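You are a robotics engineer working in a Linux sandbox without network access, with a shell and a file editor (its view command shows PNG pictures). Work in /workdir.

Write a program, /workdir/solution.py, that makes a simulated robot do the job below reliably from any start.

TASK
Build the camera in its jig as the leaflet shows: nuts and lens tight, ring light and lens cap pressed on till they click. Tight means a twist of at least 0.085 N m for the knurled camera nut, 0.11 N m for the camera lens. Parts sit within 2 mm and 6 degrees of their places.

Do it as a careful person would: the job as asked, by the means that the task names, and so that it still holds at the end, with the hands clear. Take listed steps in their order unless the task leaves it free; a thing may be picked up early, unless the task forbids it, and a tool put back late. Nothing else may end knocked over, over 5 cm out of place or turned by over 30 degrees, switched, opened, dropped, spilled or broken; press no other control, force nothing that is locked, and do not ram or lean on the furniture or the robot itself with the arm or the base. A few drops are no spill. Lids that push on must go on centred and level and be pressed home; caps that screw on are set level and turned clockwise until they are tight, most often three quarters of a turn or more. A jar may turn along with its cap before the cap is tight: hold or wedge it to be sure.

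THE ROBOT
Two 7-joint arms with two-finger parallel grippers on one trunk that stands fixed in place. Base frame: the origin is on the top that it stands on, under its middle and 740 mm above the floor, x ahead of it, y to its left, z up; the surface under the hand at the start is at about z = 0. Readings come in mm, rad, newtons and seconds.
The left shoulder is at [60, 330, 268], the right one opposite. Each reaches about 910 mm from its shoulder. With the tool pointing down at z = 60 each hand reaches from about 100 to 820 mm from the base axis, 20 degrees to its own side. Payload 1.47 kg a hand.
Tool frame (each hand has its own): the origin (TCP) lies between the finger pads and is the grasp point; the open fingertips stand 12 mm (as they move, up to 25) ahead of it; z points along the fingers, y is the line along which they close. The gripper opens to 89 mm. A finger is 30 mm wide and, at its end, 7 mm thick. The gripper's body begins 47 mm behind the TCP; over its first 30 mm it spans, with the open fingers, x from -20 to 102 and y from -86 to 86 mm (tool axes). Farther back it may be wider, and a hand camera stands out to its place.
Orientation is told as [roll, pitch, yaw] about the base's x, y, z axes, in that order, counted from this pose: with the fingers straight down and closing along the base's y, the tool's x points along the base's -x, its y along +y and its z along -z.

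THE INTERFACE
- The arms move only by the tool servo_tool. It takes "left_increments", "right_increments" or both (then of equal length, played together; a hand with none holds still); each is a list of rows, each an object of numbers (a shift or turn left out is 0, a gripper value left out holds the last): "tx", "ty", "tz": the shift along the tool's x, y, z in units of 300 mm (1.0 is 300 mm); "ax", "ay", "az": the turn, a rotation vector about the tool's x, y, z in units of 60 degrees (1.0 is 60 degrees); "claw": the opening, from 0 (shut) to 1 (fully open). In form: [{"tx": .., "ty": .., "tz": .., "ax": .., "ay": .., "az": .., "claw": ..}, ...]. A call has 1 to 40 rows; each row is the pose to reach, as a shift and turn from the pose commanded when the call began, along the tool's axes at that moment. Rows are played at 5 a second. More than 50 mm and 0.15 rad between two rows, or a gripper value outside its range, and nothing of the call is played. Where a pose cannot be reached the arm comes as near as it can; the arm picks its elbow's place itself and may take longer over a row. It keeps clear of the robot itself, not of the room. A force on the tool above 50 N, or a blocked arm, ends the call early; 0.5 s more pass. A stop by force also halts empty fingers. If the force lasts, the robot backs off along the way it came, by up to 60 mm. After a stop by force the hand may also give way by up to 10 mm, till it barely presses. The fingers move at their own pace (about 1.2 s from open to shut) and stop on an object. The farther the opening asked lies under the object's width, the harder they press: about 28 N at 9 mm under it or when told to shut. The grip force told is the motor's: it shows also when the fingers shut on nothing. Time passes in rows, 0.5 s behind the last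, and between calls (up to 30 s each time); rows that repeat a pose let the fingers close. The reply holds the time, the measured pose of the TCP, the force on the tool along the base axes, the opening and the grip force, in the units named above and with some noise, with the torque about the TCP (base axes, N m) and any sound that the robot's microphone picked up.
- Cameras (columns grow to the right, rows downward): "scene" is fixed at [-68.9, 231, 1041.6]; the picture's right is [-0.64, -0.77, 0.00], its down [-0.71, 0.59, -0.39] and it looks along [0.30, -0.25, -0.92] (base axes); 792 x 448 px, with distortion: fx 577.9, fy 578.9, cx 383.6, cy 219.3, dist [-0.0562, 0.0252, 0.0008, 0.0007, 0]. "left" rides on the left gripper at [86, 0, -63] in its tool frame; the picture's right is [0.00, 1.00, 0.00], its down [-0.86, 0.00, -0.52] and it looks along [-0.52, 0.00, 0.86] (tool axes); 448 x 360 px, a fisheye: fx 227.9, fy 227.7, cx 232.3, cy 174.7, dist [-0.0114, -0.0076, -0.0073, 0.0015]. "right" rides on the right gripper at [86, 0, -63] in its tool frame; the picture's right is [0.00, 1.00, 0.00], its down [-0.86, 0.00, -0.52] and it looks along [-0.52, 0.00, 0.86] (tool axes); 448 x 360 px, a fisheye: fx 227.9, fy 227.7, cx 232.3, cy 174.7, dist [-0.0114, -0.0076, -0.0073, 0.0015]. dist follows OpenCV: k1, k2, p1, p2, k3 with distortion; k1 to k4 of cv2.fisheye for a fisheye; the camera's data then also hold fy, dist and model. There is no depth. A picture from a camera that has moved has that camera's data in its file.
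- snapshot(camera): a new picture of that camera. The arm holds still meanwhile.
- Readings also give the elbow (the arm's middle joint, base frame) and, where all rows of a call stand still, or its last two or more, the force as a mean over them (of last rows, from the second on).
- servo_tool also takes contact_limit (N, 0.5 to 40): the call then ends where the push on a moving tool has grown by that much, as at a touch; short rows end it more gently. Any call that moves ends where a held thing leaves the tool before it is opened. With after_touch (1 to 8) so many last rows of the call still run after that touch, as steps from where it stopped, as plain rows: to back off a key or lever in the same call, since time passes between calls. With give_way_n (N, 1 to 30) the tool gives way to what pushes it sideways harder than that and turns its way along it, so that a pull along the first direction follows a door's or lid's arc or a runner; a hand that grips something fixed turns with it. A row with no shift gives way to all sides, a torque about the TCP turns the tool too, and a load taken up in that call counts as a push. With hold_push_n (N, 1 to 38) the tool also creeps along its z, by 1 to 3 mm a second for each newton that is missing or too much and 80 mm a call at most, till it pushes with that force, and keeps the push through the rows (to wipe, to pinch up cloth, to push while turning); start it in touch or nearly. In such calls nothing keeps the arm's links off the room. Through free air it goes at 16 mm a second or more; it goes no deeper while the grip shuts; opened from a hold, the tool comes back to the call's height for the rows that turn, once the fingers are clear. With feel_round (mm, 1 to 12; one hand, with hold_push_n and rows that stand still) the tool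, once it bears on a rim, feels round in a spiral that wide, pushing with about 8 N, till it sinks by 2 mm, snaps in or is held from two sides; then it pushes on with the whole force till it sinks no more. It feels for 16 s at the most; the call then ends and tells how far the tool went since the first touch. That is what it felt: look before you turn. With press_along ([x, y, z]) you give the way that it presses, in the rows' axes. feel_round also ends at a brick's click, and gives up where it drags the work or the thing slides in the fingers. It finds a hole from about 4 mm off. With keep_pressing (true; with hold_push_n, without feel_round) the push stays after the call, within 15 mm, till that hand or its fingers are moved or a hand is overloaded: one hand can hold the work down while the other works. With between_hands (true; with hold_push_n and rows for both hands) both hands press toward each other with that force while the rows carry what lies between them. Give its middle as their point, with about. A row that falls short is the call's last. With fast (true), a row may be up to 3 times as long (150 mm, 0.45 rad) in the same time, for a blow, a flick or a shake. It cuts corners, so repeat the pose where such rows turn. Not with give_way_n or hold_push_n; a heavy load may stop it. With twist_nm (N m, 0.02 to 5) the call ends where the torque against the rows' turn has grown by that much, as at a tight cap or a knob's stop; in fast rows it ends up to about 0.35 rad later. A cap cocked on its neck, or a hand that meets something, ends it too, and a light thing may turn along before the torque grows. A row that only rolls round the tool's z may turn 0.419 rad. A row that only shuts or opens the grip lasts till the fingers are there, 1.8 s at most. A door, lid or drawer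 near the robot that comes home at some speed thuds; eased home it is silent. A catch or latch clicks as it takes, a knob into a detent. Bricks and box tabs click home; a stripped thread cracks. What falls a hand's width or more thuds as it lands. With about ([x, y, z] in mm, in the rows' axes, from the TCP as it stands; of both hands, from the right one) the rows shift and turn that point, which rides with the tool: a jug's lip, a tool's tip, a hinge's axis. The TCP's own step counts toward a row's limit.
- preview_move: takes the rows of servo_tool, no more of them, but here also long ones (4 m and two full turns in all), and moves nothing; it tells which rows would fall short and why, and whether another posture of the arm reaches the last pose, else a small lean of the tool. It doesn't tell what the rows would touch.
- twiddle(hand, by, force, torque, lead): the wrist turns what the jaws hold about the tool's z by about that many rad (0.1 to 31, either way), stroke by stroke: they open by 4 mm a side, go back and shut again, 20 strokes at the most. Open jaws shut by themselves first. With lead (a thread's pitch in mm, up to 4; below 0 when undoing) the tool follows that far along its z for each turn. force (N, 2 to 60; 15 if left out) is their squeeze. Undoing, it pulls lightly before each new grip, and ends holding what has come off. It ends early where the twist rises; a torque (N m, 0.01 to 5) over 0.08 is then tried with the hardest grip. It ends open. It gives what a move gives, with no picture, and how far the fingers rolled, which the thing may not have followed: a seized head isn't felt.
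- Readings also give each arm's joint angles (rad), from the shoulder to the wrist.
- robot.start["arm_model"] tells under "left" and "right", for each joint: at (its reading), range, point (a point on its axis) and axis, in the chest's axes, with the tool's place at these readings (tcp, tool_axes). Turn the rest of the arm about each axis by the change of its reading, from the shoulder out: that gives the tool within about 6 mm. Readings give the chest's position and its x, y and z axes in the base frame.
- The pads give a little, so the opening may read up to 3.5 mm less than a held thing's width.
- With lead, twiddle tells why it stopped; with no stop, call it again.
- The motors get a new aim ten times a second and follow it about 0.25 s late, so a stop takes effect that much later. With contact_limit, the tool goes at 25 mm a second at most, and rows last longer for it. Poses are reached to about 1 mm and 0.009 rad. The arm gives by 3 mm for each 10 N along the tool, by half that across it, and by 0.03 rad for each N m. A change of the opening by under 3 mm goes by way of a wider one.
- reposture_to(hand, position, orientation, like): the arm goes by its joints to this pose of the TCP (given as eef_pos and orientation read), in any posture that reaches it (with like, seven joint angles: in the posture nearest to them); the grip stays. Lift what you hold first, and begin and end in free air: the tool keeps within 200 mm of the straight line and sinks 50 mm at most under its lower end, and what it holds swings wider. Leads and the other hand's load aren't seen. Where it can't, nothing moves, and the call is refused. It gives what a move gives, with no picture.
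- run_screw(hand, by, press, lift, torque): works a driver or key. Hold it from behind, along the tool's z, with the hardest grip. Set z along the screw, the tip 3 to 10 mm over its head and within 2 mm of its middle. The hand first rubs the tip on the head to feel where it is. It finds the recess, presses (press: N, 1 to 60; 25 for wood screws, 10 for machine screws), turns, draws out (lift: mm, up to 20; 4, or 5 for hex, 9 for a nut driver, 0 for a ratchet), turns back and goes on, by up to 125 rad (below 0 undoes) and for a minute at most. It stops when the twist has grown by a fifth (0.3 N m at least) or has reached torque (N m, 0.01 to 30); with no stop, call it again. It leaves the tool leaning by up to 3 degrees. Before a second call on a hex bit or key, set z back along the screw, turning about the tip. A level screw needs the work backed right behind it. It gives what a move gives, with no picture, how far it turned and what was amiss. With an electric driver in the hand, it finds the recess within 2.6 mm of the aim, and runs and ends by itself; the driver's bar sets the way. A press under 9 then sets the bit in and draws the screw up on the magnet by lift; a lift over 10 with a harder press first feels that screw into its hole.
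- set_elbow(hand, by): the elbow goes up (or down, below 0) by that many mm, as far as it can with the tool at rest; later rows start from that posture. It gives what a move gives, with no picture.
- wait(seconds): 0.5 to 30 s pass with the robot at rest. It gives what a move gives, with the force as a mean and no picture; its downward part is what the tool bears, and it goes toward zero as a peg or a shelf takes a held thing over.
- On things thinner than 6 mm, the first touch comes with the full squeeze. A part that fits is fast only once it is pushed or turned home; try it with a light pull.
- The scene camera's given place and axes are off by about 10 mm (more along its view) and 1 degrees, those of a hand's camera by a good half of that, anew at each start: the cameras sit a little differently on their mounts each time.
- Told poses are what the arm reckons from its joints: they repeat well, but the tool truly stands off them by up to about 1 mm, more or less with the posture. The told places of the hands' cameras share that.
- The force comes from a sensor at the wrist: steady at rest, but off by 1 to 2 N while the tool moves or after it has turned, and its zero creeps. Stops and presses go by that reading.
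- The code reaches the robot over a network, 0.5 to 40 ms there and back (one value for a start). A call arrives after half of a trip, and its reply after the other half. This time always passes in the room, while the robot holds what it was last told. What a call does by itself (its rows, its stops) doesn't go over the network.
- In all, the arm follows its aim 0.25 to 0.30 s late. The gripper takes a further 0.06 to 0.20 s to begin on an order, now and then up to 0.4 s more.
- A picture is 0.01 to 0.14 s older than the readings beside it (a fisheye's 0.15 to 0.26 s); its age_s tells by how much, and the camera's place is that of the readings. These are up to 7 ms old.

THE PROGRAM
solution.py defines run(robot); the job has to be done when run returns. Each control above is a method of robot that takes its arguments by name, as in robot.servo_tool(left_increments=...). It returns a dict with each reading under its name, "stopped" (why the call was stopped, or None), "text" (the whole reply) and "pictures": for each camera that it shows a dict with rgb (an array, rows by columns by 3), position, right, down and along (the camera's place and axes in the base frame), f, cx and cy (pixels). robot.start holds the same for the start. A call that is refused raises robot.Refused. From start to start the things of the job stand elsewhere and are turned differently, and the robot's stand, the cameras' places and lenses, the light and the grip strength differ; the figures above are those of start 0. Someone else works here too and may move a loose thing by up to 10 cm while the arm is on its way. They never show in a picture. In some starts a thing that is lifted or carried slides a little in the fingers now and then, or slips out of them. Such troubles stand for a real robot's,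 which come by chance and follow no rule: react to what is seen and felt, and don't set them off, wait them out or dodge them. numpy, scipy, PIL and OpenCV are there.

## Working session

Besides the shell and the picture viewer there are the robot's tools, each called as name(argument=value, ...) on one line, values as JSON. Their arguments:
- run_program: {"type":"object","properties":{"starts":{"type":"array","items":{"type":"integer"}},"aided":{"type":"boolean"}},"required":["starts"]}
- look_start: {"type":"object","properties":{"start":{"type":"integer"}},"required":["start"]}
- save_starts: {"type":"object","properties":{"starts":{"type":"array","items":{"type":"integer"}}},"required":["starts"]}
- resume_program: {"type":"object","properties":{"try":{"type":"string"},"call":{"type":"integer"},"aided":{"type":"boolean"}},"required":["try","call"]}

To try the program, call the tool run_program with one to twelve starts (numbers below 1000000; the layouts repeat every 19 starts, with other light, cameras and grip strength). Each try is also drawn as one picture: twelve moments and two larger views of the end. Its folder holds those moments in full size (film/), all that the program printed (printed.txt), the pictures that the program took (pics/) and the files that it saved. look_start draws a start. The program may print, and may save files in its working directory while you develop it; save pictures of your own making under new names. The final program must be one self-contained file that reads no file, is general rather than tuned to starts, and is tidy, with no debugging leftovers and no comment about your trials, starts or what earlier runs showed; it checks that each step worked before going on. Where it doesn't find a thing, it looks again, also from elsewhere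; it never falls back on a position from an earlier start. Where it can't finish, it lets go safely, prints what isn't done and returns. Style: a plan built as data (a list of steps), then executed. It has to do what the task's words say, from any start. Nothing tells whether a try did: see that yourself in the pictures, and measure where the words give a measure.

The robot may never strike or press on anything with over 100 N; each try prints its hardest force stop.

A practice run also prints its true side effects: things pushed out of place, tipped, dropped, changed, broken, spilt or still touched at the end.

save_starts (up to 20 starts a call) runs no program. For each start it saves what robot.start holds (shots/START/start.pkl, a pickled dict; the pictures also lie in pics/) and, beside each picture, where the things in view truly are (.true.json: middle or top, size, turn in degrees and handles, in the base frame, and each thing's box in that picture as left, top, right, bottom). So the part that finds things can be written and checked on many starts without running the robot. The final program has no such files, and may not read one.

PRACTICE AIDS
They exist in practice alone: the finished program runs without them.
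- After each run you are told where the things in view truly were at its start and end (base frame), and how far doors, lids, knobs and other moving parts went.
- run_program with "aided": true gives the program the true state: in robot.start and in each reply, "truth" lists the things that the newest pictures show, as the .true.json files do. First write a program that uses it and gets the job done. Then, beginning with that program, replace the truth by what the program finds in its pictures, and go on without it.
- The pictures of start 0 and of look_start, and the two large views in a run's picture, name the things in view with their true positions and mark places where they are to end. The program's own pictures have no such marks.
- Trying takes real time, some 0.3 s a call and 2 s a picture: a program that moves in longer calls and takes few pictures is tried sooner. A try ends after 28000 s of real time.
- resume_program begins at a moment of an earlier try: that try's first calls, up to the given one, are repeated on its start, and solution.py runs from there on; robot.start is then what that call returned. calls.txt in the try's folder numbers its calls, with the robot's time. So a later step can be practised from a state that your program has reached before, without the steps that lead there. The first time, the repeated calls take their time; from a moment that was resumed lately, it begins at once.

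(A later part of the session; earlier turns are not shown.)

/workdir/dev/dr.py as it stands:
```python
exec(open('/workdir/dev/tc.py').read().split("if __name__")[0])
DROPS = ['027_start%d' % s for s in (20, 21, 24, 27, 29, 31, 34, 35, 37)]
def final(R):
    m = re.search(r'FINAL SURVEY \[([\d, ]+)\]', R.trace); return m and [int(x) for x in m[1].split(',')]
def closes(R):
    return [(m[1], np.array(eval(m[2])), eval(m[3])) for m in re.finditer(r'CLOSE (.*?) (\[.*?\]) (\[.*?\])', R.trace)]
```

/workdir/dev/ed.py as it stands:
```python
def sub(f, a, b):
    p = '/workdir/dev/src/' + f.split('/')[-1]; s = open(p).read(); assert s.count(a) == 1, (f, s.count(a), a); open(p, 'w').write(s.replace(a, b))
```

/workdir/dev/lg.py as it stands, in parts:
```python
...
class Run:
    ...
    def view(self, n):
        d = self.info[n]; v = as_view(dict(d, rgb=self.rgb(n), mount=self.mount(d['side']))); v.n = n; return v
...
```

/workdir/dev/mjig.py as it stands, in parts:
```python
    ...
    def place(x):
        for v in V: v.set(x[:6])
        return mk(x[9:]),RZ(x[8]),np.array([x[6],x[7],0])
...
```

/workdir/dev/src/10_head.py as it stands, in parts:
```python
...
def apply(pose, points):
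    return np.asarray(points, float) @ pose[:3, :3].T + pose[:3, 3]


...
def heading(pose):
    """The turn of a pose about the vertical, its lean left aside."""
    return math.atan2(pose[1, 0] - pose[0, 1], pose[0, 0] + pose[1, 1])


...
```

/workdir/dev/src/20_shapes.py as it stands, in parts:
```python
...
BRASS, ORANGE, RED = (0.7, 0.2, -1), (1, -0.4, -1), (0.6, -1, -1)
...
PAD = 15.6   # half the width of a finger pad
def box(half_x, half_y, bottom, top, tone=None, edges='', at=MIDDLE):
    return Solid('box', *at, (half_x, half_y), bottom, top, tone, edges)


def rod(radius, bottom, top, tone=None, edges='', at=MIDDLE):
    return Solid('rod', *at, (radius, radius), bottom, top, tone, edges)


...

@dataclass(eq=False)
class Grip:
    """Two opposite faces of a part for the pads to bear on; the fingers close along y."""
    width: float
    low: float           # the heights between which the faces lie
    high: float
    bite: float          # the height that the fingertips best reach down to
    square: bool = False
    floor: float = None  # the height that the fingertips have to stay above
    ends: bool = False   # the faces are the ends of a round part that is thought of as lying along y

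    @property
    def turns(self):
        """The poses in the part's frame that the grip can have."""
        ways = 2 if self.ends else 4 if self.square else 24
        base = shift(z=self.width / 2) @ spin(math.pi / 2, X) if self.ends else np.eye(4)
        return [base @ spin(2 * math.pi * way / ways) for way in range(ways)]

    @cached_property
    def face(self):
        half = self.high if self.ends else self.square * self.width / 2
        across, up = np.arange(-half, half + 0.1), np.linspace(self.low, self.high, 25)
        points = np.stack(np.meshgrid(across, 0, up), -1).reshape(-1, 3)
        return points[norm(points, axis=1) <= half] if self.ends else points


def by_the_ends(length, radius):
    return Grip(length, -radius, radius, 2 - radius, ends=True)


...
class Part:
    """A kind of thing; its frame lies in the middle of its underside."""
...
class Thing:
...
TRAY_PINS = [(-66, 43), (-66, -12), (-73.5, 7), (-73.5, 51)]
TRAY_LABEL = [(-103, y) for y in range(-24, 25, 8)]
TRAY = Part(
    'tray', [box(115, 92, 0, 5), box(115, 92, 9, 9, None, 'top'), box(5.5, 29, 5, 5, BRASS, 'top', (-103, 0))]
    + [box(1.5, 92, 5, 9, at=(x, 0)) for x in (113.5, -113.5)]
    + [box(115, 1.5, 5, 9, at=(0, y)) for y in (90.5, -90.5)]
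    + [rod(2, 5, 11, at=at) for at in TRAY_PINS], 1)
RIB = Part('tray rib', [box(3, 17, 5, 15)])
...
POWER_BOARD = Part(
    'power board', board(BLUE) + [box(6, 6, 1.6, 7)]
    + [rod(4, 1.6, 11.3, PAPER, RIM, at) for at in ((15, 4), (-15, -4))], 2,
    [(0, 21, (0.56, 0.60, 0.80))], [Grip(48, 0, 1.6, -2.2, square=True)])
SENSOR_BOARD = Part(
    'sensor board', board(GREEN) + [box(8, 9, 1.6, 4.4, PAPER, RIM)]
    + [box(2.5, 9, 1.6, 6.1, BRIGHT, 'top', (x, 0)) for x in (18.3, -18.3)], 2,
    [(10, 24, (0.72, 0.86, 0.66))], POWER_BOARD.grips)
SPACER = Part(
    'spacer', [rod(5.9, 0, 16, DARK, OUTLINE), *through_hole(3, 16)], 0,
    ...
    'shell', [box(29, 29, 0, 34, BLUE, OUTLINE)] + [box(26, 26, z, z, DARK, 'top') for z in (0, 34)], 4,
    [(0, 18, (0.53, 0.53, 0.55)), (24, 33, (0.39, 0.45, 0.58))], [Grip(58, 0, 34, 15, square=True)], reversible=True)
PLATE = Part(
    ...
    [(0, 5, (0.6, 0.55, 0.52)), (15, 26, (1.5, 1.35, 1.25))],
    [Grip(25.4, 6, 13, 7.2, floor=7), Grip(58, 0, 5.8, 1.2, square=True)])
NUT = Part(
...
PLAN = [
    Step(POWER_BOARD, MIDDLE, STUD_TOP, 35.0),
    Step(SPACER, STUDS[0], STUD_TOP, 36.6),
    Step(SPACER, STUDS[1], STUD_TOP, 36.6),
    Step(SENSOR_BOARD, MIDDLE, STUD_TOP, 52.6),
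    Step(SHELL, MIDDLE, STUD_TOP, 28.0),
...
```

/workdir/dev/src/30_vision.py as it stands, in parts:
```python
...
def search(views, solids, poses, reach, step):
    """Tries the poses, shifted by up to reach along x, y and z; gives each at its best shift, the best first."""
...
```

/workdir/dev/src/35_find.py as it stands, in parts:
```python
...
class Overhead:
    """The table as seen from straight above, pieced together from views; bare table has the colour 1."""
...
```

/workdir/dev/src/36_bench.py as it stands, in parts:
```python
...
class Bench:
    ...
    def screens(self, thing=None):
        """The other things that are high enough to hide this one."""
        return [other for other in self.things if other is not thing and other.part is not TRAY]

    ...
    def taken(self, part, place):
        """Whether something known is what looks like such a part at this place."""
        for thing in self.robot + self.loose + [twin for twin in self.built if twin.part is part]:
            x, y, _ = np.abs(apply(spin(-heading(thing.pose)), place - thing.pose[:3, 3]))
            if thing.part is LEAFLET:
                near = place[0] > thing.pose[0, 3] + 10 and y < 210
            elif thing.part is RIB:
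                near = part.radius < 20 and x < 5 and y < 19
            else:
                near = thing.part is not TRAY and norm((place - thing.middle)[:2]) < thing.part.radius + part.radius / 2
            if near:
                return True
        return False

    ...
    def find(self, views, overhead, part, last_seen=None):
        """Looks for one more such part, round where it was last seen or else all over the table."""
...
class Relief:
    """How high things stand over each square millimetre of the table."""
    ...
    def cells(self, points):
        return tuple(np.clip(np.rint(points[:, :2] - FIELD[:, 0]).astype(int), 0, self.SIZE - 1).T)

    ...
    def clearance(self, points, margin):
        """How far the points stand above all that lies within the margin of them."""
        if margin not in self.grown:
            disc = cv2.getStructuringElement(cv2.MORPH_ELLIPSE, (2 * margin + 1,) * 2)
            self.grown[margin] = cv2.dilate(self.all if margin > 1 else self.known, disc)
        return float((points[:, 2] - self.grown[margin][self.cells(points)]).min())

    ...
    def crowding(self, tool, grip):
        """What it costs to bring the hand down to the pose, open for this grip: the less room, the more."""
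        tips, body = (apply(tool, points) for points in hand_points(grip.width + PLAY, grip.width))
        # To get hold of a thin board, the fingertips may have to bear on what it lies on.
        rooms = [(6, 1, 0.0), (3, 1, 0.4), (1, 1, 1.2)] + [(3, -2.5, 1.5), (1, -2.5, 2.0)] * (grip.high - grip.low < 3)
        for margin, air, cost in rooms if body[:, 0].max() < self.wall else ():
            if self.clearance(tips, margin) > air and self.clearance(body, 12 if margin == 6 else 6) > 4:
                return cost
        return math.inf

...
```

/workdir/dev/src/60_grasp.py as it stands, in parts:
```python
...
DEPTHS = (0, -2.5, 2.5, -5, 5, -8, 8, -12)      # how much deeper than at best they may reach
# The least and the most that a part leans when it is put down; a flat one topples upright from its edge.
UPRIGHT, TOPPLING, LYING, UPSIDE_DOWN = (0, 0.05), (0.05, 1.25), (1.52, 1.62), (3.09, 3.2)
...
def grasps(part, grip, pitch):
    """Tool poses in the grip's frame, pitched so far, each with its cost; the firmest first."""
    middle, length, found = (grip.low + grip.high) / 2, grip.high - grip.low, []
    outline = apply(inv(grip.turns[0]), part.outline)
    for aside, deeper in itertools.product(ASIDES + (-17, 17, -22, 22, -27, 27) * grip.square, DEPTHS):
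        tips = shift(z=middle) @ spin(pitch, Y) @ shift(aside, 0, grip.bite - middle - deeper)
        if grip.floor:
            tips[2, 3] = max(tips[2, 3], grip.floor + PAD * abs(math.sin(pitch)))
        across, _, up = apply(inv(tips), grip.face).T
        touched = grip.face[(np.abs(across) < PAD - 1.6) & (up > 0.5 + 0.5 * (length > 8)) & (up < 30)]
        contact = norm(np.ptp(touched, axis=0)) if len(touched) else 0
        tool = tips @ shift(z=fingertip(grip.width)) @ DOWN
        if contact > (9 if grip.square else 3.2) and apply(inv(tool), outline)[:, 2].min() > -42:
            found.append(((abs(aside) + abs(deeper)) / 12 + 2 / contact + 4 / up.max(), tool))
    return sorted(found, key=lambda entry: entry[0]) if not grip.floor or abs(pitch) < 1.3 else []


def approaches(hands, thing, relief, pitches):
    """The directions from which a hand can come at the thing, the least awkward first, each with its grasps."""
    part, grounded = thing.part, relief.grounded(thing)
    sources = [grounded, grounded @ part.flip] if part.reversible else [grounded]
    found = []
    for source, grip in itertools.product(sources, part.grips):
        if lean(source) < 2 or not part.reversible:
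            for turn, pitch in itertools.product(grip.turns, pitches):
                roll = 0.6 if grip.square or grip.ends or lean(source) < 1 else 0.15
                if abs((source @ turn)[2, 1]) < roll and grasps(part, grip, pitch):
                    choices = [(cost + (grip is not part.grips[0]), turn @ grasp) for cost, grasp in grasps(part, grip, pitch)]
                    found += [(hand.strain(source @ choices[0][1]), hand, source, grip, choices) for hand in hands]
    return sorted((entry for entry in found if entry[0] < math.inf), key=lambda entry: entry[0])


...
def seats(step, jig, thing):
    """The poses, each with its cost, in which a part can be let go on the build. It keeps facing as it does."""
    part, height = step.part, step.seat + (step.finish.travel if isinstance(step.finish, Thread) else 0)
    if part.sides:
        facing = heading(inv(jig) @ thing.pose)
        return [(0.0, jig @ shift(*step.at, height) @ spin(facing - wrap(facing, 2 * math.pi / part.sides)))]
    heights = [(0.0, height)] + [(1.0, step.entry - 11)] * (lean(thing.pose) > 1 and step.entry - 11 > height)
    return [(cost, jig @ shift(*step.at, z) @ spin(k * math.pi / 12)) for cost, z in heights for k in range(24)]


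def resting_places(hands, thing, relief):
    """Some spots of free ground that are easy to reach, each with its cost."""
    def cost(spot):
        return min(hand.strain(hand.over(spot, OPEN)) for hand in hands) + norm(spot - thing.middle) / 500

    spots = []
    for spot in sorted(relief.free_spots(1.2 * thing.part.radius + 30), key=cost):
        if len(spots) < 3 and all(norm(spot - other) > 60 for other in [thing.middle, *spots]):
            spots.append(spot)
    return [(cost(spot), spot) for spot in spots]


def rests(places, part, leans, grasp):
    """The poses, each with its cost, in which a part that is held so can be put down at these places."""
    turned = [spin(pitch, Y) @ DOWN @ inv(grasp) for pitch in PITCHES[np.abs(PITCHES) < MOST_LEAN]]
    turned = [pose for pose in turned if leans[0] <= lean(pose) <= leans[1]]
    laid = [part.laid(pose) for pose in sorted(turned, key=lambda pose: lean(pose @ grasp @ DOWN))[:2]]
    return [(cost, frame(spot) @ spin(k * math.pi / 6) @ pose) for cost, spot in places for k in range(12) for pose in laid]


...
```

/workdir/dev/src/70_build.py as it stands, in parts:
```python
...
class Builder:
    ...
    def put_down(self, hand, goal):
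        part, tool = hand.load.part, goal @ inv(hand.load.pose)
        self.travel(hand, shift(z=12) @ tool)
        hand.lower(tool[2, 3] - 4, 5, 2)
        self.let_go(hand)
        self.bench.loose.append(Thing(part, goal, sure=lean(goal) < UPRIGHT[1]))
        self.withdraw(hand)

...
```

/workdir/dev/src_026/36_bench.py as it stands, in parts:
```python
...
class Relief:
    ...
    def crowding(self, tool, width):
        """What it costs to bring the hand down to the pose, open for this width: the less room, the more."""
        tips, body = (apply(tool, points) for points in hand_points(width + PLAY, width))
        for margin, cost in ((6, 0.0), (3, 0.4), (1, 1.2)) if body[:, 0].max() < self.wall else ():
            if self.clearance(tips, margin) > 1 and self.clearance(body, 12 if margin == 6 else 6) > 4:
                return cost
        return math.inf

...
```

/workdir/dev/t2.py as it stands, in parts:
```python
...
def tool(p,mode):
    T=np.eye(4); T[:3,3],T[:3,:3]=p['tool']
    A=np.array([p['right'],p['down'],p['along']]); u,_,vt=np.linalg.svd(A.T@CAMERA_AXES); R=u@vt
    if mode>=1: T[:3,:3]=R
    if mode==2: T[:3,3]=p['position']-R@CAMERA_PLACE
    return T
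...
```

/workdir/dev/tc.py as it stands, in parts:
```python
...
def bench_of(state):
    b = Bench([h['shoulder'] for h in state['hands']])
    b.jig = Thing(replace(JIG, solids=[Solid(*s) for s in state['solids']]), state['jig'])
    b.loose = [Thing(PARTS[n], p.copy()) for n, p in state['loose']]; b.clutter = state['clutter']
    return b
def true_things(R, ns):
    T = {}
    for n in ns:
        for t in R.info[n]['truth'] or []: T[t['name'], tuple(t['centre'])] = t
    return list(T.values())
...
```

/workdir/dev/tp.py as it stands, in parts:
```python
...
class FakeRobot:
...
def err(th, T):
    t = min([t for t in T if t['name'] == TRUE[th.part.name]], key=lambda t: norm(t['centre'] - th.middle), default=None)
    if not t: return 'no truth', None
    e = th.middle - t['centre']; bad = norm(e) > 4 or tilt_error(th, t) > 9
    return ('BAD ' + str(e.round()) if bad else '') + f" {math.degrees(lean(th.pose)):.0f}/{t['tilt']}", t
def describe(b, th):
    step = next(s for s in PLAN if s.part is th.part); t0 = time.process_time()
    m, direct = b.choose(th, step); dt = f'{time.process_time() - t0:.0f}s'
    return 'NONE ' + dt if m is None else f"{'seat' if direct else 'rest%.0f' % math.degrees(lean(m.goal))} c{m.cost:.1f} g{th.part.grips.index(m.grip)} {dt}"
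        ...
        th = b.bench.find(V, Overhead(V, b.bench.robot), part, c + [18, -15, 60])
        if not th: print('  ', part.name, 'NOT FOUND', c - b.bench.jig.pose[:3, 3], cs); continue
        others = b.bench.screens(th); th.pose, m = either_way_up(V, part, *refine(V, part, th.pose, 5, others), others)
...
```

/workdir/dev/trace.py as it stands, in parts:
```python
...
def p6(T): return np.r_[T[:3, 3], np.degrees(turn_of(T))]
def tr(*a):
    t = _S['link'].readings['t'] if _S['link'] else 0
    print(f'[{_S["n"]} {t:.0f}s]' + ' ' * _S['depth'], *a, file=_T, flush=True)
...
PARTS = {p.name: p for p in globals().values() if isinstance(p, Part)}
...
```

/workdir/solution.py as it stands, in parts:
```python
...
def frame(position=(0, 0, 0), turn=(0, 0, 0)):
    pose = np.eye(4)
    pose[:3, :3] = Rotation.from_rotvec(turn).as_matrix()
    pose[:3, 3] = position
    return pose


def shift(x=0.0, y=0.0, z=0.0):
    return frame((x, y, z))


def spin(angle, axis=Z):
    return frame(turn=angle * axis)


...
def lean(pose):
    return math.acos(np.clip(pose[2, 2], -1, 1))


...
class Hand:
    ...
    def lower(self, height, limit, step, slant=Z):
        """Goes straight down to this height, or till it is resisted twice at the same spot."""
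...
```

```bash
cd /workdir/dev; cp -r src src_028
cat > tmp.py <<'EOF'
from ed import sub
sub('20_shapes.py', '''@dataclass(eq=False)
class Grip:
    """Two opposite faces of a part for the pads to bear on; the fingers close along y."""
    width: float
    low: float           # the heights between which the faces lie
    high: float
    bite: float          # the height that the fingertips best reach down to
    square: bool = False
    floor: float = None  # the height that the fingertips have to stay above
    ends: bool = False   # the faces are the ends of a round part that is thought of as lying along y

    @property
    def turns(self):
        """The poses in the part's frame that the grip can have."""
        ways = 2 if self.ends else 4 if self.square else 24
        base = shift(z=self.width / 2) @ spin(math.pi / 2, X) if self.ends else np.eye(4)
        return [base @ spin(2 * math.pi * way / ways) for way in range(ways)]

    @cached_property
    def face(self):
        half = self.high if self.ends else self.square * self.width / 2
        across, up = np.arange(-half, half + 0.1), np.linspace(self.low, self.high, 25)
        points = np.stack(np.meshgrid(across, 0, up), -1).reshape(-1, 3)
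        return points[norm(points, axis=1) <= half] if self.ends else points


def by_the_ends(length, radius):
    return Grip(length, -radius, radius, 2 - radius, ends=True)
''', '''def ways(count, *places):
    """The poses that are had by turning each of these, in equal steps, about its own z."""
    return tuple(place @ spin(2 * math.pi * way / count) for place in places or [np.eye(4)] for way in range(count))


@dataclass(eq=False)
class Grip:
    """Two opposite faces of a part for the pads to bear on; the fingers close along y."""
    width: float
    low: float               # the heights between which the faces lie
    high: float
    bite: float              # the height that the fingertips best reach down to
    half: float = 0          # half the length of the faces; 0 on the sides of something round
    turns: tuple = ways(24)  # the poses in the part's frame that the grip can have
    floor: float = None      # the height that the fingertips have to stay above
    ends: bool = False       # the faces are the ends of a round part that is thought of as lying along y

    @cached_property
    def face(self):
        across, up = np.arange(-self.half, self.half + 0.1), np.linspace(self.low, self.high, 25)
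        points = np.stack(np.meshgrid(across, 0, up), -1).reshape(-1, 3)
        return points[norm(points, axis=1) <= self.half] if self.ends else points


def by_the_edges(width, height, bite):
    return Grip(width, 0, height, bite, width / 2, ways(4))


def by_the_ends(length, radius):
    turns = ways(2, shift(z=length / 2) @ spin(math.pi / 2, X))
    return Grip(length, -radius, radius, 2 - radius, radius, turns, ends=True)
''')
sub('20_shapes.py', '''    [(0, 21, (0.56, 0.60, 0.80))], [Grip(48, 0, 1.6, -2.2, square=True)])''',
'''    [(0, 21, (0.56, 0.60, 0.80))],
    [by_the_edges(48, 1.6, -2.2), Grip(39, 1.6, 11.3, 4, 0, ways(2, spin(-math.atan2(15, 4))), floor=1.2)])''')
sub('20_shapes.py', '''    [(10, 24, (0.72, 0.86, 0.66))], POWER_BOARD.grips)''',
'''    [(10, 24, (0.72, 0.86, 0.66))],
    [by_the_edges(48, 1.6, -2.2), Grip(42, 1.6, 6.1, 1.2, 9, ways(2, spin(math.pi / 2)), floor=1.2)])''')
sub('20_shapes.py', "[Grip(58, 0, 34, 15, square=True)]", "[by_the_edges(58, 34, 15)]")
sub('20_shapes.py', "Grip(58, 0, 5.8, 1.2, square=True)]", "by_the_edges(58, 5.8, 1.2)]")
sub('20_shapes.py', '''TRAY = Part(
    'tray', [box(115, 92, 0, 5), box(115, 92, 9, 9, None, 'top'), box(5.5, 29, 5, 5, BRASS, 'top', (-103, 0))]
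    + [box(1.5, 92, 5, 9, at=(x, 0)) for x in (113.5, -113.5)]
    + [box(115, 1.5, 5, 9, at=(0, y)) for y in (90.5, -90.5)]
    + [rod(2, 5, 11, at=at) for at in TRAY_PINS], 1)''', '''TRAY_WALLS = Part('tray walls', [box(1.5, 92, 0, 9, at=(x, 0)) for x in (113.5, -113.5)]
                  + [box(115, 1.5, 0, 9, at=(0, y)) for y in (90.5, -90.5)])
TRAY = Part(
    'tray', [box(115, 92, 0, 5), box(115, 92, 9, 9, None, 'top'), box(5.5, 29, 5, 5, BRASS, 'top', (-103, 0))]
    + TRAY_WALLS.solids + [rod(2, 5, 11, at=at) for at in TRAY_PINS], 1)''')
sub('36_bench.py', '''        """The other things that are high enough to hide this one."""
        return [other for other in self.things if other is not thing and other.part is not TRAY]''',
'''        """The other things that may hide this one."""
        return [Thing(TRAY_WALLS, other.pose) if other.part is TRAY else other
                for other in self.things if other is not thing]''')
sub('36_bench.py', '''                near = thing.part is not TRAY and norm((place - thing.middle)[:2]) < thing.part.radius + part.radius / 2
''', '''                *apart, above = place - thing.middle
                near = (thing.part is not TRAY and norm(apart) < thing.part.radius + part.radius / 2
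                        and above < thing.part.height / 2 + 1)
''')
sub('36_bench.py', '''        # To get hold of a thin board, the fingertips may have to bear on what it lies on.
        rooms = [(6, 1, 0.0), (3, 1, 0.4), (1, 1, 1.2)] + [(3, -2.5, 1.5), (1, -2.5, 2.0)] * (grip.high - grip.low < 3)
        for margin, air, cost in rooms if body[:, 0].max() < self.wall else ():
            if self.clearance(tips, margin) > air and self.clearance(body, 12 if margin == 6 else 6) > 4:
''', '''        for margin, cost in ((6, 0.0), (3, 0.4), (1, 1.2)) if body[:, 0].max() < self.wall else ():
            if self.clearance(tips, margin) > 1 and self.clearance(body, 12 if margin == 6 else 6) > 4:
''')
sub('60_grasp.py', '''    middle, length, found = (grip.low + grip.high) / 2, grip.high - grip.low, []
''', '''    middle, wide, found = (grip.low + grip.high) / 2, grip.half > PAD, []
''')
sub('60_grasp.py', "(-17, 17, -22, 22, -27, 27) * grip.square", "(-17, 17, -22, 22, -27, 27) * wide")
sub('60_grasp.py', "(up > 0.5 + 0.5 * (length > 8)) & (up < 30)]", "(up > 2) & (up < 30)]")
sub('60_grasp.py', "contact > (9 if grip.square else 3.2)", "contact > (9 if wide else 2.5)")
sub('60_grasp.py', '''                roll = 0.6 if grip.square or grip.ends or lean(source) < 1 else 0.15
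                if abs((source @ turn)[2, 1]) < roll and grasps(part, grip, pitch):
                    choices = [(cost + (grip is not part.grips[0]), turn @ grasp) for cost, grasp in grasps(part, grip, pitch)]
''', '''                roll = 0.6 if grip.half or lean(source) < 1 else 0.15
                if abs((source @ turn)[2, 1]) < roll and grasps(part, grip, pitch):
                    choices = [(cost + part.grips.index(grip), turn @ tool) for cost, tool in grasps(part, grip, pitch)]
''')
sub('60_grasp.py', '''    return [(cost(spot), spot) for spot in spots]''', '''    return [(cost(spot), spot + DROP * Z) for spot in spots]''')
sub('60_grasp.py', '''    return [(cost, frame(spot) @ spin(k * math.pi / 6) @ pose) for cost, spot in places for k in range(12) for pose in laid]''',
'''    return [(cost, turn @ pose) for cost, spot in places for turn in ways(12, frame(spot)) for pose in laid]''')
sub('60_grasp.py', '''    return [(cost, jig @ shift(*step.at, z) @ spin(k * math.pi / 12)) for cost, z in heights for k in range(24)]''',
'''    return [(cost, turn) for cost, z in heights for turn in ways(24, jig @ shift(*step.at, z))]''')
sub('60_grasp.py', '''# The least and the most that''', '''DROP = 4.0                                      # how far over the ground a part may have to be let go
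# The least and the most that''')
sub('70_build.py', "hand.lower(tool[2, 3] - 4, 5, 2)", "hand.lower(tool[2, 3] - DROP - 4, 5, 2)")
EOF
python3 tmp.py; grep -n "square" src/*.py; grep -n "def bench_of" -A14 dr.py tc.py | head -40
```

```text
src/36_bench.py:115:    """How high things stand over each square millimetre of the table."""
tc.py:8:def bench_of(state):
tc.py-9-    b = Bench([h['shoulder'] for h in state['hands']])
tc.py-10-    b.jig = Thing(replace(JIG, solids=[Solid(*s) for s in state['solids']]), state['jig'])
tc.py-11-    b.loose = [Thing(PARTS[n], p.copy()) for n, p in state['loose']]; b.clutter = state['clutter']
tc.py-12-    return b
tc.py-13-def true_things(R, ns):
tc.py-14-    T = {}
tc.py-15-    for n in ns:
tc.py-16-        for t in R.info[n]['truth'] or []: T[t['name'], tuple(t['centre'])] = t
tc.py-17-    return list(T.values())
tc.py-18-def tilt_error(th, t):
tc.py-19-    a = math.degrees(lean(th.pose)); e = abs(a - t["tilt"])
tc.py-20-    return min(e, abs(180 - a - t["tilt"])) if th.part.reversible else e
tc.py-21-def check(name, only=None, verbose=False):
tc.py-22-    R = Run(name)
```

```bash
cd /workdir/dev; cat > ts.py <<'EOF'
# synthetic drops of flat parts on a run's chart: ts.py STEP COUNT RUN...
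exec(open('/workdir/dev/tp.py').read().split("if __name__")[0])
from scipy.optimize import linprog
from collections import Counter
def settle_flat(relief, part, x, y, yaw):
    h = part.radius; s = np.linspace(-h, h, 33); P = np.stack(np.meshgrid(s, s), -1).reshape(-1, 2)
    if part.solids[0].shape == 'rod': P = P[norm(P, axis=1) <= h]
    H = relief.known[relief.cells(apply(shift(x, y) @ spin(yaw), np.c_[P, 0 * P[:, 0]]))]
    r = linprog([0, 0, 1], A_ub=-np.c_[P, np.ones(len(P))], b_ub=-H, bounds=[(None, None)] * 3)
    a, b, c = r.x; n = np.array([-a, -b, 1]); n /= norm(n); t = np.cross(Z, n)
    return shift(x, y, c) @ spin(yaw) @ frame(turn=t * math.asin(norm(t)) / max(norm(t), 1e-9))
if __name__ == '__main__':
  k, count = int(sys.argv[1]), int(sys.argv[2]); rng = np.random.default_rng(k); tally = Counter()
  for name in sys.argv[3:]:
    R = Run(name); st = R.log['states'][k]
    b = Builder(FakeRobot()); b.feasible = lambda *a: True; b.bench = bench_of(st); part = PLAN[k].part
    b.bench.built = [Thing(s.part, b.bench.jig.pose @ shift(*s.at, s.seat)) for s in PLAN[:k]]
    home = next(t for t in b.bench.loose if t.part is part); b.bench.loose.remove(home); rel = Relief(b.bench); J = b.bench.jig.pose[:3, 3]
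    n = 0
    while n < count:
        p = home.middle + rng.uniform(0, 1.1) * (J - home.middle) + rng.normal(0, 22, 3)
        pose = settle_flat(rel, part, p[0], p[1], rng.uniform(0, 6.28))
        if lean(pose) > 0.45 or pose[2, 3] > 45: continue
        n += 1; th = Thing(part, pose); b.bench.loose.append(th); b.relief = Relief(b.bench); d = describe(b, th); b.bench.loose.remove(th)
        w = d.split(); tally[w[0] + (' ' + w[2] if len(w) > 2 else '')] += 1
        if not d.startswith('seat'): print(name, (pose[:3, 3] - J).round(), 'yaw %.0f lean %.0f' % (math.degrees(heading(pose)), math.degrees(lean(pose))), 'n', pose[:3, 2].round(2), d, flush=True)
  print(tally)
EOF
(python3 ts.py 0 25 026_start0 026_start3 026_start10 026_start12 > a0.txt 2>&1 &) ; python3 ts.py 3 25 026_start0 026_start3 026_start10 026_start12; cat a0.txt
```

```text
026_start3 [54. 81. 11.] yaw -67 lean 19 n [0.02 0.33 0.95] NONE 10s
Counter({'seat g1': 79, 'seat g0': 20, 'NONE': 1})
026_start0 [-16.  62.  17.] yaw -98 lean 12 n [-0.    0.21  0.98] rest0 c4.8 g1 5s
026_start12 [10. 32. 30.] yaw -134 lean 24 n [-0.06  0.4   0.91] rest0 c3.3 g0 8s
026_start12 [36. 97.  8.] yaw 67 lean 14 n [-0.02  0.24  0.97] rest0 c2.4 g0 7s
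```

```bash
cd /workdir/dev; sleep 20; cat a0.txt; (python3 ts.py 5 20 026_start0 026_start3 026_start10 > a0.txt 2>&1 &) ; python3 ts.py 10 20 026_start0 026_start3 026_start10; sleep 10; cat a0.txt; grep -n "^\[6[7-9][0-9]\|^\[70[0-9]" ../runs/028_start42/trace.txt | grep -v "\.servo\|preview" | cut -c1-260 | head -50
```

```text
026_start0 [-16.  62.  17.] yaw -98 lean 12 n [-0.    0.21  0.98] rest0 c4.8 g1 5s
026_start12 [10. 32. 30.] yaw -134 lean 24 n [-0.06  0.4   0.91] rest0 c3.3 g0 8s
026_start12 [36. 97.  8.] yaw 67 lean 14 n [-0.02  0.24  0.97] rest0 c2.4 g0 7s
026_start12 [ 36. 101.   0.] yaw 88 lean 0 n [0. 0. 1.] NONE 20s
Counter({'seat g1': 78, 'seat g0': 18, 'rest0 g0': 2, 'rest0 g1': 1, 'NONE': 1})
026_start10 [-67. -83.   9.] yaw 177 lean 18 n [-0.24 -0.21  0.95] rest0 c1.6 g0 10s
Counter({'seat g0': 59, 'rest0 g0': 1})
026_start3 [ -61. -276.    8.] yaw -97 lean 5 n [-0.    0.08  1.  ] rest0 c4.2 g0 6s
026_start3 [ -54. -237.    9.] yaw -179 lean 7 n [ 0.   -0.13  0.99] rest0 c4.1 g0 4s
026_start3 [ -90. -313.    6.] yaw 0 lean 11 n [ 0.   -0.19  0.98] rest0 c4.5 g0 5s
026_start3 [-103. -262.    9.] yaw -7 lean 4 n [0.06 0.03 1.  ] rest0 c4.6 g0 5s
026_start3 [ -76. -152.   11.] yaw 83 lean 11 n [-0.19  0.02  0.98] rest0 c3.6 g1 4s
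026_start3 [ -93. -260.    9.] yaw 56 lean 5 n [0.08 0.04 1.  ] rest0 c4.4 g0 4s
026_start3 [-113. -306.   11.] yaw 94 lean 4 n [0.07 0.   1.  ] rest0 c3.9 g1 6s
026_start3 [ -51. -242.    8.] yaw -115 lean 7 n [ 0.11 -0.05  0.99] rest0 c3.6 g1 4s
026_start3 [-105. -222.    8.] yaw -63 lean 5 n [0.09 0.   1.  ] rest0 c4.6 g0 4s
026_start10 [ -85. -213.   10.] yaw -66 lean 3 n [-0.04 -0.01  1.  ] rest0 c3.1 g1 4s
026_start10 [ -85. -169.   11.] yaw -154 lean 3 n [-0.05 -0.    1.  ] rest0 c2.9 g1 3s
026_start10 [ -93. -187.   10.] yaw -95 lean 3 n [-0.05  0.    1.  ] rest0 c3.8 g1 3s
026_start10 [ -91. -220.   12.] yaw 92 lean 3 n [0.04 0.02 1.  ] rest0 c3.0 g1 3s
1061:[672 1187s]  >close_views  left [354.98 -19.74  73.32 180.     0.59   0.  ]
1064:[674 1189s]  !close_views the left arm was stopped: stopped in row 7 (left hand): the held thing left the tool; the commanded pose is now the measured one
1065:[674 1189s] !insert the left arm was stopped: stopped in row 7 (left hand): the held thing left the tool; the commanded pose is now the measured one
1066:[674 1189s] >start_afresh 
1067:[674 1189s]  >free_hands 
1072:[678 1193s]  <free_hands True 
1073:[678 1193s] >fetch  <sensor board(0, 0)>
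1074:[678 1193s]  >spot  sensor board
1075:[678 1193s]  <spot sensor board@[324.48 -20.3   89.    -1.32  -0.52   0.09] lean1 true[318.0, -110.0, 11.0]/20 err[ 6. 90. 81.] 
1076:[678 1193s]  >look_about  sensor board@[324.48 -20.3   89.    -1.32  -0.52   0.09] lean1 true[318.0, -110.0, 11.0]/20 err[ 6. 90. 81.]
1084:[688 1205s]  <look_about (v682 v685 v688) 
1085:[688 1205s]  >find_again  sensor board@[324.48 -20.3   89.    -1.32  -0.52   0.09] lean1 true[318.0, -110.0, 11.0]/20 err[ 6. 90. 81.] (v682 v685 v688)
1086:[688 1205s]   locate (v685 v688 v682) sensor board [ 326. -110.    0.] ((np.float32(0.0), 16), False) to [ 318.32 -110.04   12.78 -120.86  120.35   13.01] match 0.70
1087:[688 1205s]  <find_again sensor board@[ 318.32 -110.04   12.78 -120.86  120.35   13.01] lean168 true[318.0, -110.0, 11.0]/20 err[ 0.  1. -1.] 4s
1088:[688 1205s]  >choose  sensor board@[ 318.32 -110.04   12.78 -120.86  120.35   13.01] lean168 true[318.0, -110.0, 11.0]/20 err[ 0.  1. -1.] <sensor board(0, 0)>
1091:[690 1223s]  <choose (Move(3.4 right w48 grasp[  -3.46    0.    -18.81   -0.   -170.     -0.  ] toollean2/10 goal[ 355.   -235.     11.1  -173.87  -46.59   -0.  ] lean180) False) 7s
1092:[690 1223s]  >measure  Move(3.4 right w48 grasp[  -3.46    0.    -18.81   -0.   -170.     -0.  ] toollean2/10 goal[ 355.   -235.     11.1  -173.87  -46.59   -0.  ] lean180) sensor board@[ 318.32 -110.04   12.78 -120.86  120.35   13.01] lean168 true[318.0,
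1093:[690 1223s]   >close_views  right [ 318.26 -110.73   29.6  -126.18  125.68    2.52]
1097:[695 1231s]   <close_views (v693 v695) 
1098:[695 1231s]   refine (v693 v695) sensor board from [ 318.32 -110.04   10.48 -120.86  120.35   13.01] to [ 318.16 -108.3    12.89 -123.58  122.92    9.58] match 0.51
1099:[695 1231s]   refine (v693 v695) sensor board from [ 318.15 -108.07   11.31    8.29    0.6     0.31] to [ 318.02 -107.93   11.07    8.19   -0.89   -0.39] match 0.54
1100:[695 1231s]   >find_again  sensor board@[ 318.32 -110.04   12.78 -120.86  120.35   13.01] lean168 true[318.0, -110.0, 11.0]/20 err[ 0.  1. -1.] (v693 v695)
1101:[695 1231s]    locate (v695 v693) sensor board [ 318.33 -109.38    0.  ] ((np.float32(0.0), 16), False) to [ 318.02 -107.94   11.06    8.13   -0.99   -0.39] match 0.53
1102:[695 1231s]    locate (v695 v693) sensor board [ 318.33 -109.38    0.  ] ((np.float32(0.0), 16), True) to [ 318.01 -107.97   11.12    8.18   -0.53   -0.15] match 0.55
1103:[695 1231s]    locate (v693) sensor board [345.33 -55.38   0.  ] ((np.float32(15.5), np.float32(78.0)), False) to [ 348.32  -58.28   67.1  -168.19    0.7    -0.76] match 0.51
1104:[695 1231s]    locate (v695 v693) sensor board [345.33 -82.38   0.  ] ((np.float32(0.0), np.float32(22.5)), True) to [349.72 -64.71  37.62  86.78  99.65 -53.81] match 0.46
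1105:[695 1231s]    locate (v693) sensor board [ 372. -108.    0.] ((np.float32(0.0), 16), True) to [ 361.03 -113.81   36.13  116.31  111.47  -16.16] match 0.45
1106:[695 1231s]    locate (v693) sensor board [345.33 -55.38   0.  ] ((np.float32(15.5), np.float32(78.0)), True) to [ 348.26  -58.53   66.89 -168.02    0.66   -5.  ] match 0.49
1107:[695 1231s]   <find_again sensor board@[ 318.02 -107.94   11.06    8.13   -0.99   -0.39] lean8 true[318.0, -110.0, 11.0]/20 err[-0.  2.  3.] 85s
1108:[695 1231s]  <measure (sensor board@[ 318.02 -107.94   11.06   -1.55  -12.73  179.15] lean8 true[318.0, -110.0, 11.0]/20 err[-0.  2.  3.] False) 86s
1110:[696 1266s]  >choose  sensor board@[ 318.02 -107.94   11.06   -1.55  -12.73  179.15] lean8 true[318.0, -110.0, 11.0]/20 err[-0.  2.  3.] <sensor board(0, 0)>
1112:[697 1266s]  <choose (Move(3.7 right w48 grasp[  0.     0.    18.22  -0.    -0.   -90.  ] toollean8/0 goal[ 354.98  -19.74   52.6    -0.     -0.   -179.63] lean0) True) 1s
1113:[697 1266s]  >measure  Move(3.7 right w48 grasp[  0.     0.    18.22  -0.    -0.   -90.  ] toollean8/0 goal[ 354.98  -19.74   52.6    -0.     -0.   -179.63] lean0) sensor board@[ 318.02 -107.94   11.06   -1.55  -12.73  179.15] lean8 true[318.0, -110.0, 11
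1114:[697 1266s]   >close_views  right [ 317.7  -110.51   30.41 -122.18  123.02    7.65]
1118:[702 1276s]   <close_views (v700 v702) 
1119:[702 1276s]   refine (v700 v702) sensor board from [ 318.02 -107.94   12.38   -1.55  -12.73  179.15] to [ 317.97 -109.41   12.7    -0.     -0.    179.94] match 0.37
1120:[702 1276s]   refine (v700 v702) sensor board from [ 317.97 -109.41   14.3   127.34  127.22    0.  ] to [ 318.47 -109.23   14.25 -123.26 -123.98   -6.65] match 0.45
1121:[702 1276s]   >find_again  sensor board@[ 318.02 -107.94   11.06   -1.55  -12.73  179.15] lean8 true[318.0, -110.0, 11.0]/20 err[-0.  2.  3.] (v700 v702)
1122:[702 1276s]    locate (v702 v700) sensor board [ 317.96 -108.37    0.  ] ((np.float32(0.0), 16), False) to [ 317.86 -108.98   10.04    0.      0.      0.14] match 0.45
1123:[702 1276s]    locate (v702 v700) sensor board [ 316. -134.    0.] ((np.float32(0.0), 16), True) to [ 317.91 -109.03    8.16 -112.35  113.35   25.26] match 0.53
1124:[702 1276s]    locate (v702 v700) sensor board [ 317.96 -108.37    0.  ] ((np.float32(0.0), 16), True) to [ 318.02 -109.59    9.51   17.85    0.17    0.01] match 0.55
1125:[702 1276s]    locate (v700) sensor board [344.96 -54.37   0.  ] ((np.float32(15.5), np.float32(78.0)), False) to [ 347.17  -62.25   65.38 -169.07   -0.34    0.73] match 0.55
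1126:[702 1276s]    locate (v702 v700) sensor board [344.96 -81.37   0.  ] ((np.float32(0.0), np.float32(22.5)), True) to [351.93 -65.42  31.93 -16.92  69.18 136.3 ] match 0.46
1127:[702 1276s]    locate (v700) sensor board [344.96 -54.37   0.  ] ((np.float32(15.5), np.float32(78.0)), True) to [ 347.25  -60.55   63.36 -167.33   -0.07   -0.42] match 0.53
1128:[702 1276s]   <find_again sensor board@[ 317.91 -109.03    8.16 -112.35  113.35   25.26] lean154 true[318.0, -110.0, 11.0]/20 err[-0.  2. -6.] 110s
1129:[702 1276s]  <measure (sensor board@[ 317.91 -109.03    8.16 -112.35  113.35   25.26] lean154 true[318.0, -110.0, 11.0]/20 err[-0.  2. -6.] False) 111s
1131:[703 1311s]  >choose  sensor board@[ 317.91 -109.03    8.16 -112.35  113.35   25.26] lean154 true[318.0, -110.0, 11.0]/20 err[-0.  2. -6.] <sensor board(0, 0)>
1133:[704 1311s]  <choose (Move(4.2 right w48 grasp[  0.     0.   -19.12   0.   180.     0.  ] toollean26/0 goal[ 355.   -235.     11.1  -173.87  -46.59   -0.  ] lean180) False) 11s
1134:[704 1311s]  >measure  Move(4.2 right w48 grasp[  0.     0.   -19.12   0.   180.     0.  ] toollean26/0 goal[ 355.   -235.     11.1  -173.87  -46.59   -0.  ] lean180) sensor board@[ 317.91 -109.03    8.16 -112.35  113.35   25.26] lean154 true[318.0, -110.
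1135:[704 1311s]   >close_views  right [ 317.72 -117.31   25.38 -112.35  113.35   25.26]
```

```bash
cd /workdir/dev; cat > tr.py <<'EOF'
# replays all near searches of a batch's runs: tr.py RUN[:call]...   (V=1 verbose)
exec(open('/workdir/dev/tp.py').read().split("if __name__")[0])
import os
if os.environ.get('V'):
    _loc = locate
    def locate(views, part, place, *a):
        r = _loc(views, part, place, *a)
        if r[1] > .4: print('      ', len(views), place.round(), a[1:], p6(r[0]).round(1), 'lean %.0f' % math.degrees(lean(r[0])), '%.2f' % r[1])
        return r
def searches(R):
    k = 0
    for l in R.trace.split('\n'):
        m = re.search(r'STEP (\d+)', l)
        if m: k = int(m[1])
        m = re.search(r'^\[(\d+) .*>find_again  ([a-z ]+)@\[([^\]]*)\].*\(((?:v\d+ ?)+)\)', l)
        if m:
            p = np.array(m[3].split(), float)
            yield int(m[1]), k, Thing(PARTS[m[2]], frame(p[:3], np.radians(p[3:]))), [int(v[1:]) for v in m[4].split()]
def bench_at(R, k, part):
    st = R.log['states'][k]; b = bench_of(st); b.built = [Thing(s.part, b.jig.pose @ shift(*s.at, s.seat)) for s in PLAN[:k]]
    mine = sorted([t for t in b.loose if t.part is part], key=lambda t: norm(t.middle - b.jig.middle))
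    if mine: b.loose.remove(mine[0])
    return b
if __name__ == '__main__':
  for name in sys.argv[1:]:
    name, *n0 = name.split(':'); R = Run(name if '_' in name else '028_start' + name); seen = []
    for n, k, th, ns in searches(R):
        if n0 and n != int(n0[0]) or not n0 and (len(ns) < 3 or PLAN[k].part is not th.part): continue
        b = bench_at(R, k, th.part); V = [R.view(i) for i in ns]; t0 = time.process_time()
        f = b.find(V, Overhead(V, b.robot), th.part, th.middle); T = true_things(R, ns)
        print(f'{name}:{n}', th.part.name, 'NOT FOUND' if not f else (err(f, T)[0], (f.middle - b.jig.pose[:3, 3]).round()), '%.0fs' % (time.process_time() - t0), flush=True)
EOF
V=1 python3 tr.py 42:688 42:695 2>&1 | cut -c1-200
```

```text
       3 [ 326. -110.    0.] ((np.float32(0.0), 16), False) [ 318.5 -108.8    9.    19.2   -0.     0.6] lean 19 0.76
42:688 sensor board (' 19/20', array([-36., -90.,  12.])) 8s
       2 [ 318. -109.    0.] ((np.float32(0.0), 16), False) [ 318.  -107.9   11.1    8.1   -1.    -0.4] lean 8 0.53
       1 [ 372. -108.    0.] ((np.float32(0.0), 16), False) [ 363.2 -108.4   14.5 -126.   128.6    0. ] lean 180 0.40
       2 [ 318. -109.    0.] ((np.float32(0.0), 16), True) [ 317.7 -107.8    8.    19.1    0.6   -0.1] lean 19 0.68
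42:695 sensor board (' 19/20', array([-37., -89.,  11.])) 25s
```

```bash
cd /workdir/dev; (timeout 560 python3 tr.py 38 39 40 41 42 43 44 45 > a0.txt 2>&1 &) ; timeout 560 python3 tr.py 46 47 48 49 2>&1 | cut -c1-200; cat a0.txt
```

```text
46:109 power board (' 13/13', array([21., 96., 10.])) 5s
46:205 power board ('BAD [ 0.  0. -7.] 180/0', array([ 0., -0., 34.])) 5s
46:280 spacer (' 90/90', array([-2., 97.,  7.])) 75s
46:366 spacer (' 0/180', array([ 94., 186.,  14.])) 1s
46:428 sensor board (' 8/8', array([ 44., 121.,  11.])) 3s
46:1012 shell (' 8/171', array([ 35., 147.,  28.])) 46s
46:1077 front plate (' 180/180', array([-103.,  -27.,    6.])) 6s
46:1108 front plate (' 180/180', array([  26., -365.,    7.])) 3s
46:1212 front plate (' 0/0', array([ 112., -374.,    7.])) 3s
46:1277 nut (' 0/0', array([ 41., -97.,   7.])) 1s
46:1368 nut (' 0/0', array([-199., -160.,    8.])) 1s
46:1467 infrared filter (' 0/0', array([-90.,  22.,   5.])) 1s
46:1554 lens (' 0/0', array([   2., -205.,   29.])) 2s
46:1658 ring light (' 170/168', array([-52., -97.,  11.])) 35s
46:1700 ring light (' 0/0', array([  16., -340.,    6.])) 2s
46:1767 lens cap (' 92/90', array([-89., -85.,  15.])) 214s
46:1829 lens cap (' 90/90', array([  50., -241.,   21.])) 18s
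47:110 power board (' 7/6', array([-15., 133.,  14.])) 9s
48:108 power board (' 11/11', array([ 44., 110.,  10.])) 2s
48:241 spacer (' 0/0', array([106., 115.,   9.])) 7s
48:310 spacer (' 0/180', array([  7., 143.,  13.])) 2s
48:372 sensor board (' 0/0', array([29., 97.,  2.])) 3s
49:115 power board (' 20/20', array([ 36., 138.,  22.])) 4s
49:177 spacer (' 0/0', array([ 7., 22., 45.])) 7s
49:232 spacer (' 0/0', array([  8., 301.,   9.])) 1s
49:314 sensor board (' 11/11', array([ 49., 131.,  17.])) 2s
38:112 power board (' 17/17', array([-5., 51., 28.])) 27s
38:174 spacer (' 0/0', array([88., 74.,  8.])) 2s
38:239 spacer (' 0/180', array([-80.,  77.,  10.])) 2s
38:302 sensor board (' 13/10', array([ 4., 56., 22.])) 4s
39:112 power board (' 0/0', array([-117.,   -8.,    4.])) 3s
39:340 power board (' 0/0', array([-182.,   -2.,    5.])) 3s
40:110 power board (' 16/16', array([ 57., 205.,  18.])) 5s
40:172 spacer ('BAD [1. 0. 2.] 22/90', array([-115.,  -29.,    8.])) 2s
40:212 spacer (' 90/90', array([-175.,  -40.,    7.])) 3s
40:255 spacer (' 90/90', array([-175.,  -40.,    7.])) 2s
40:325 spacer (' 90/90', array([-18.,  98.,   7.])) 28s
40:385 sensor board (' 0/0', array([11., 66., 19.])) 2s
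41:112 power board (' 0/0', array([ 97., -31.,   5.])) 3s
42:109 power board (' 0/0', array([ 53., 167.,  27.])) 5s
42:389 spacer (' 0/0', array([ 18., -43.,  25.])) 2s
42:451 spacer (' 0/0', array([-98.,  99.,   8.])) 1s
42:581 sensor board (' 10/11', array([ 54., 135.,  14.])) 3s
42:688 sensor board (' 19/20', array([-36., -90.,  12.])) 5s
42:795 sensor board NOT FOUND 118s
43:109 power board (' 180/180', array([-91.,  98.,   6.])) 14s
43:146 power board (' 180/180', array([-200.,   85.,    7.])) 3s
43:179 power board (' 180/180', array([-201.,  -65.,    7.])) 3s
43:212 power board (' 180/180', array([-200.,   85.,    7.])) 3s
43:243 power board (' 180/180', array([-199.,  -66.,    7.])) 2s
43:317 power board (' 180/180', array([-199.,   84.,    6.])) 2s
43:348 power board (' 0/0', array([-11., 361.,   6.])) 2s
44:113 power board (' 20/21', array([ 61., 228.,  20.])) 3s
44:176 spacer ('BAD [ 29.  35. -18.] 90/90', array([24., 20., 24.])) 70s
44:815 spacer ('BAD [-22. 197. -10.] 0/90', array([-30., 180.,  32.])) 68s
45:109 power board (' 0/0', array([ 67., 243.,  21.])) 2s
```

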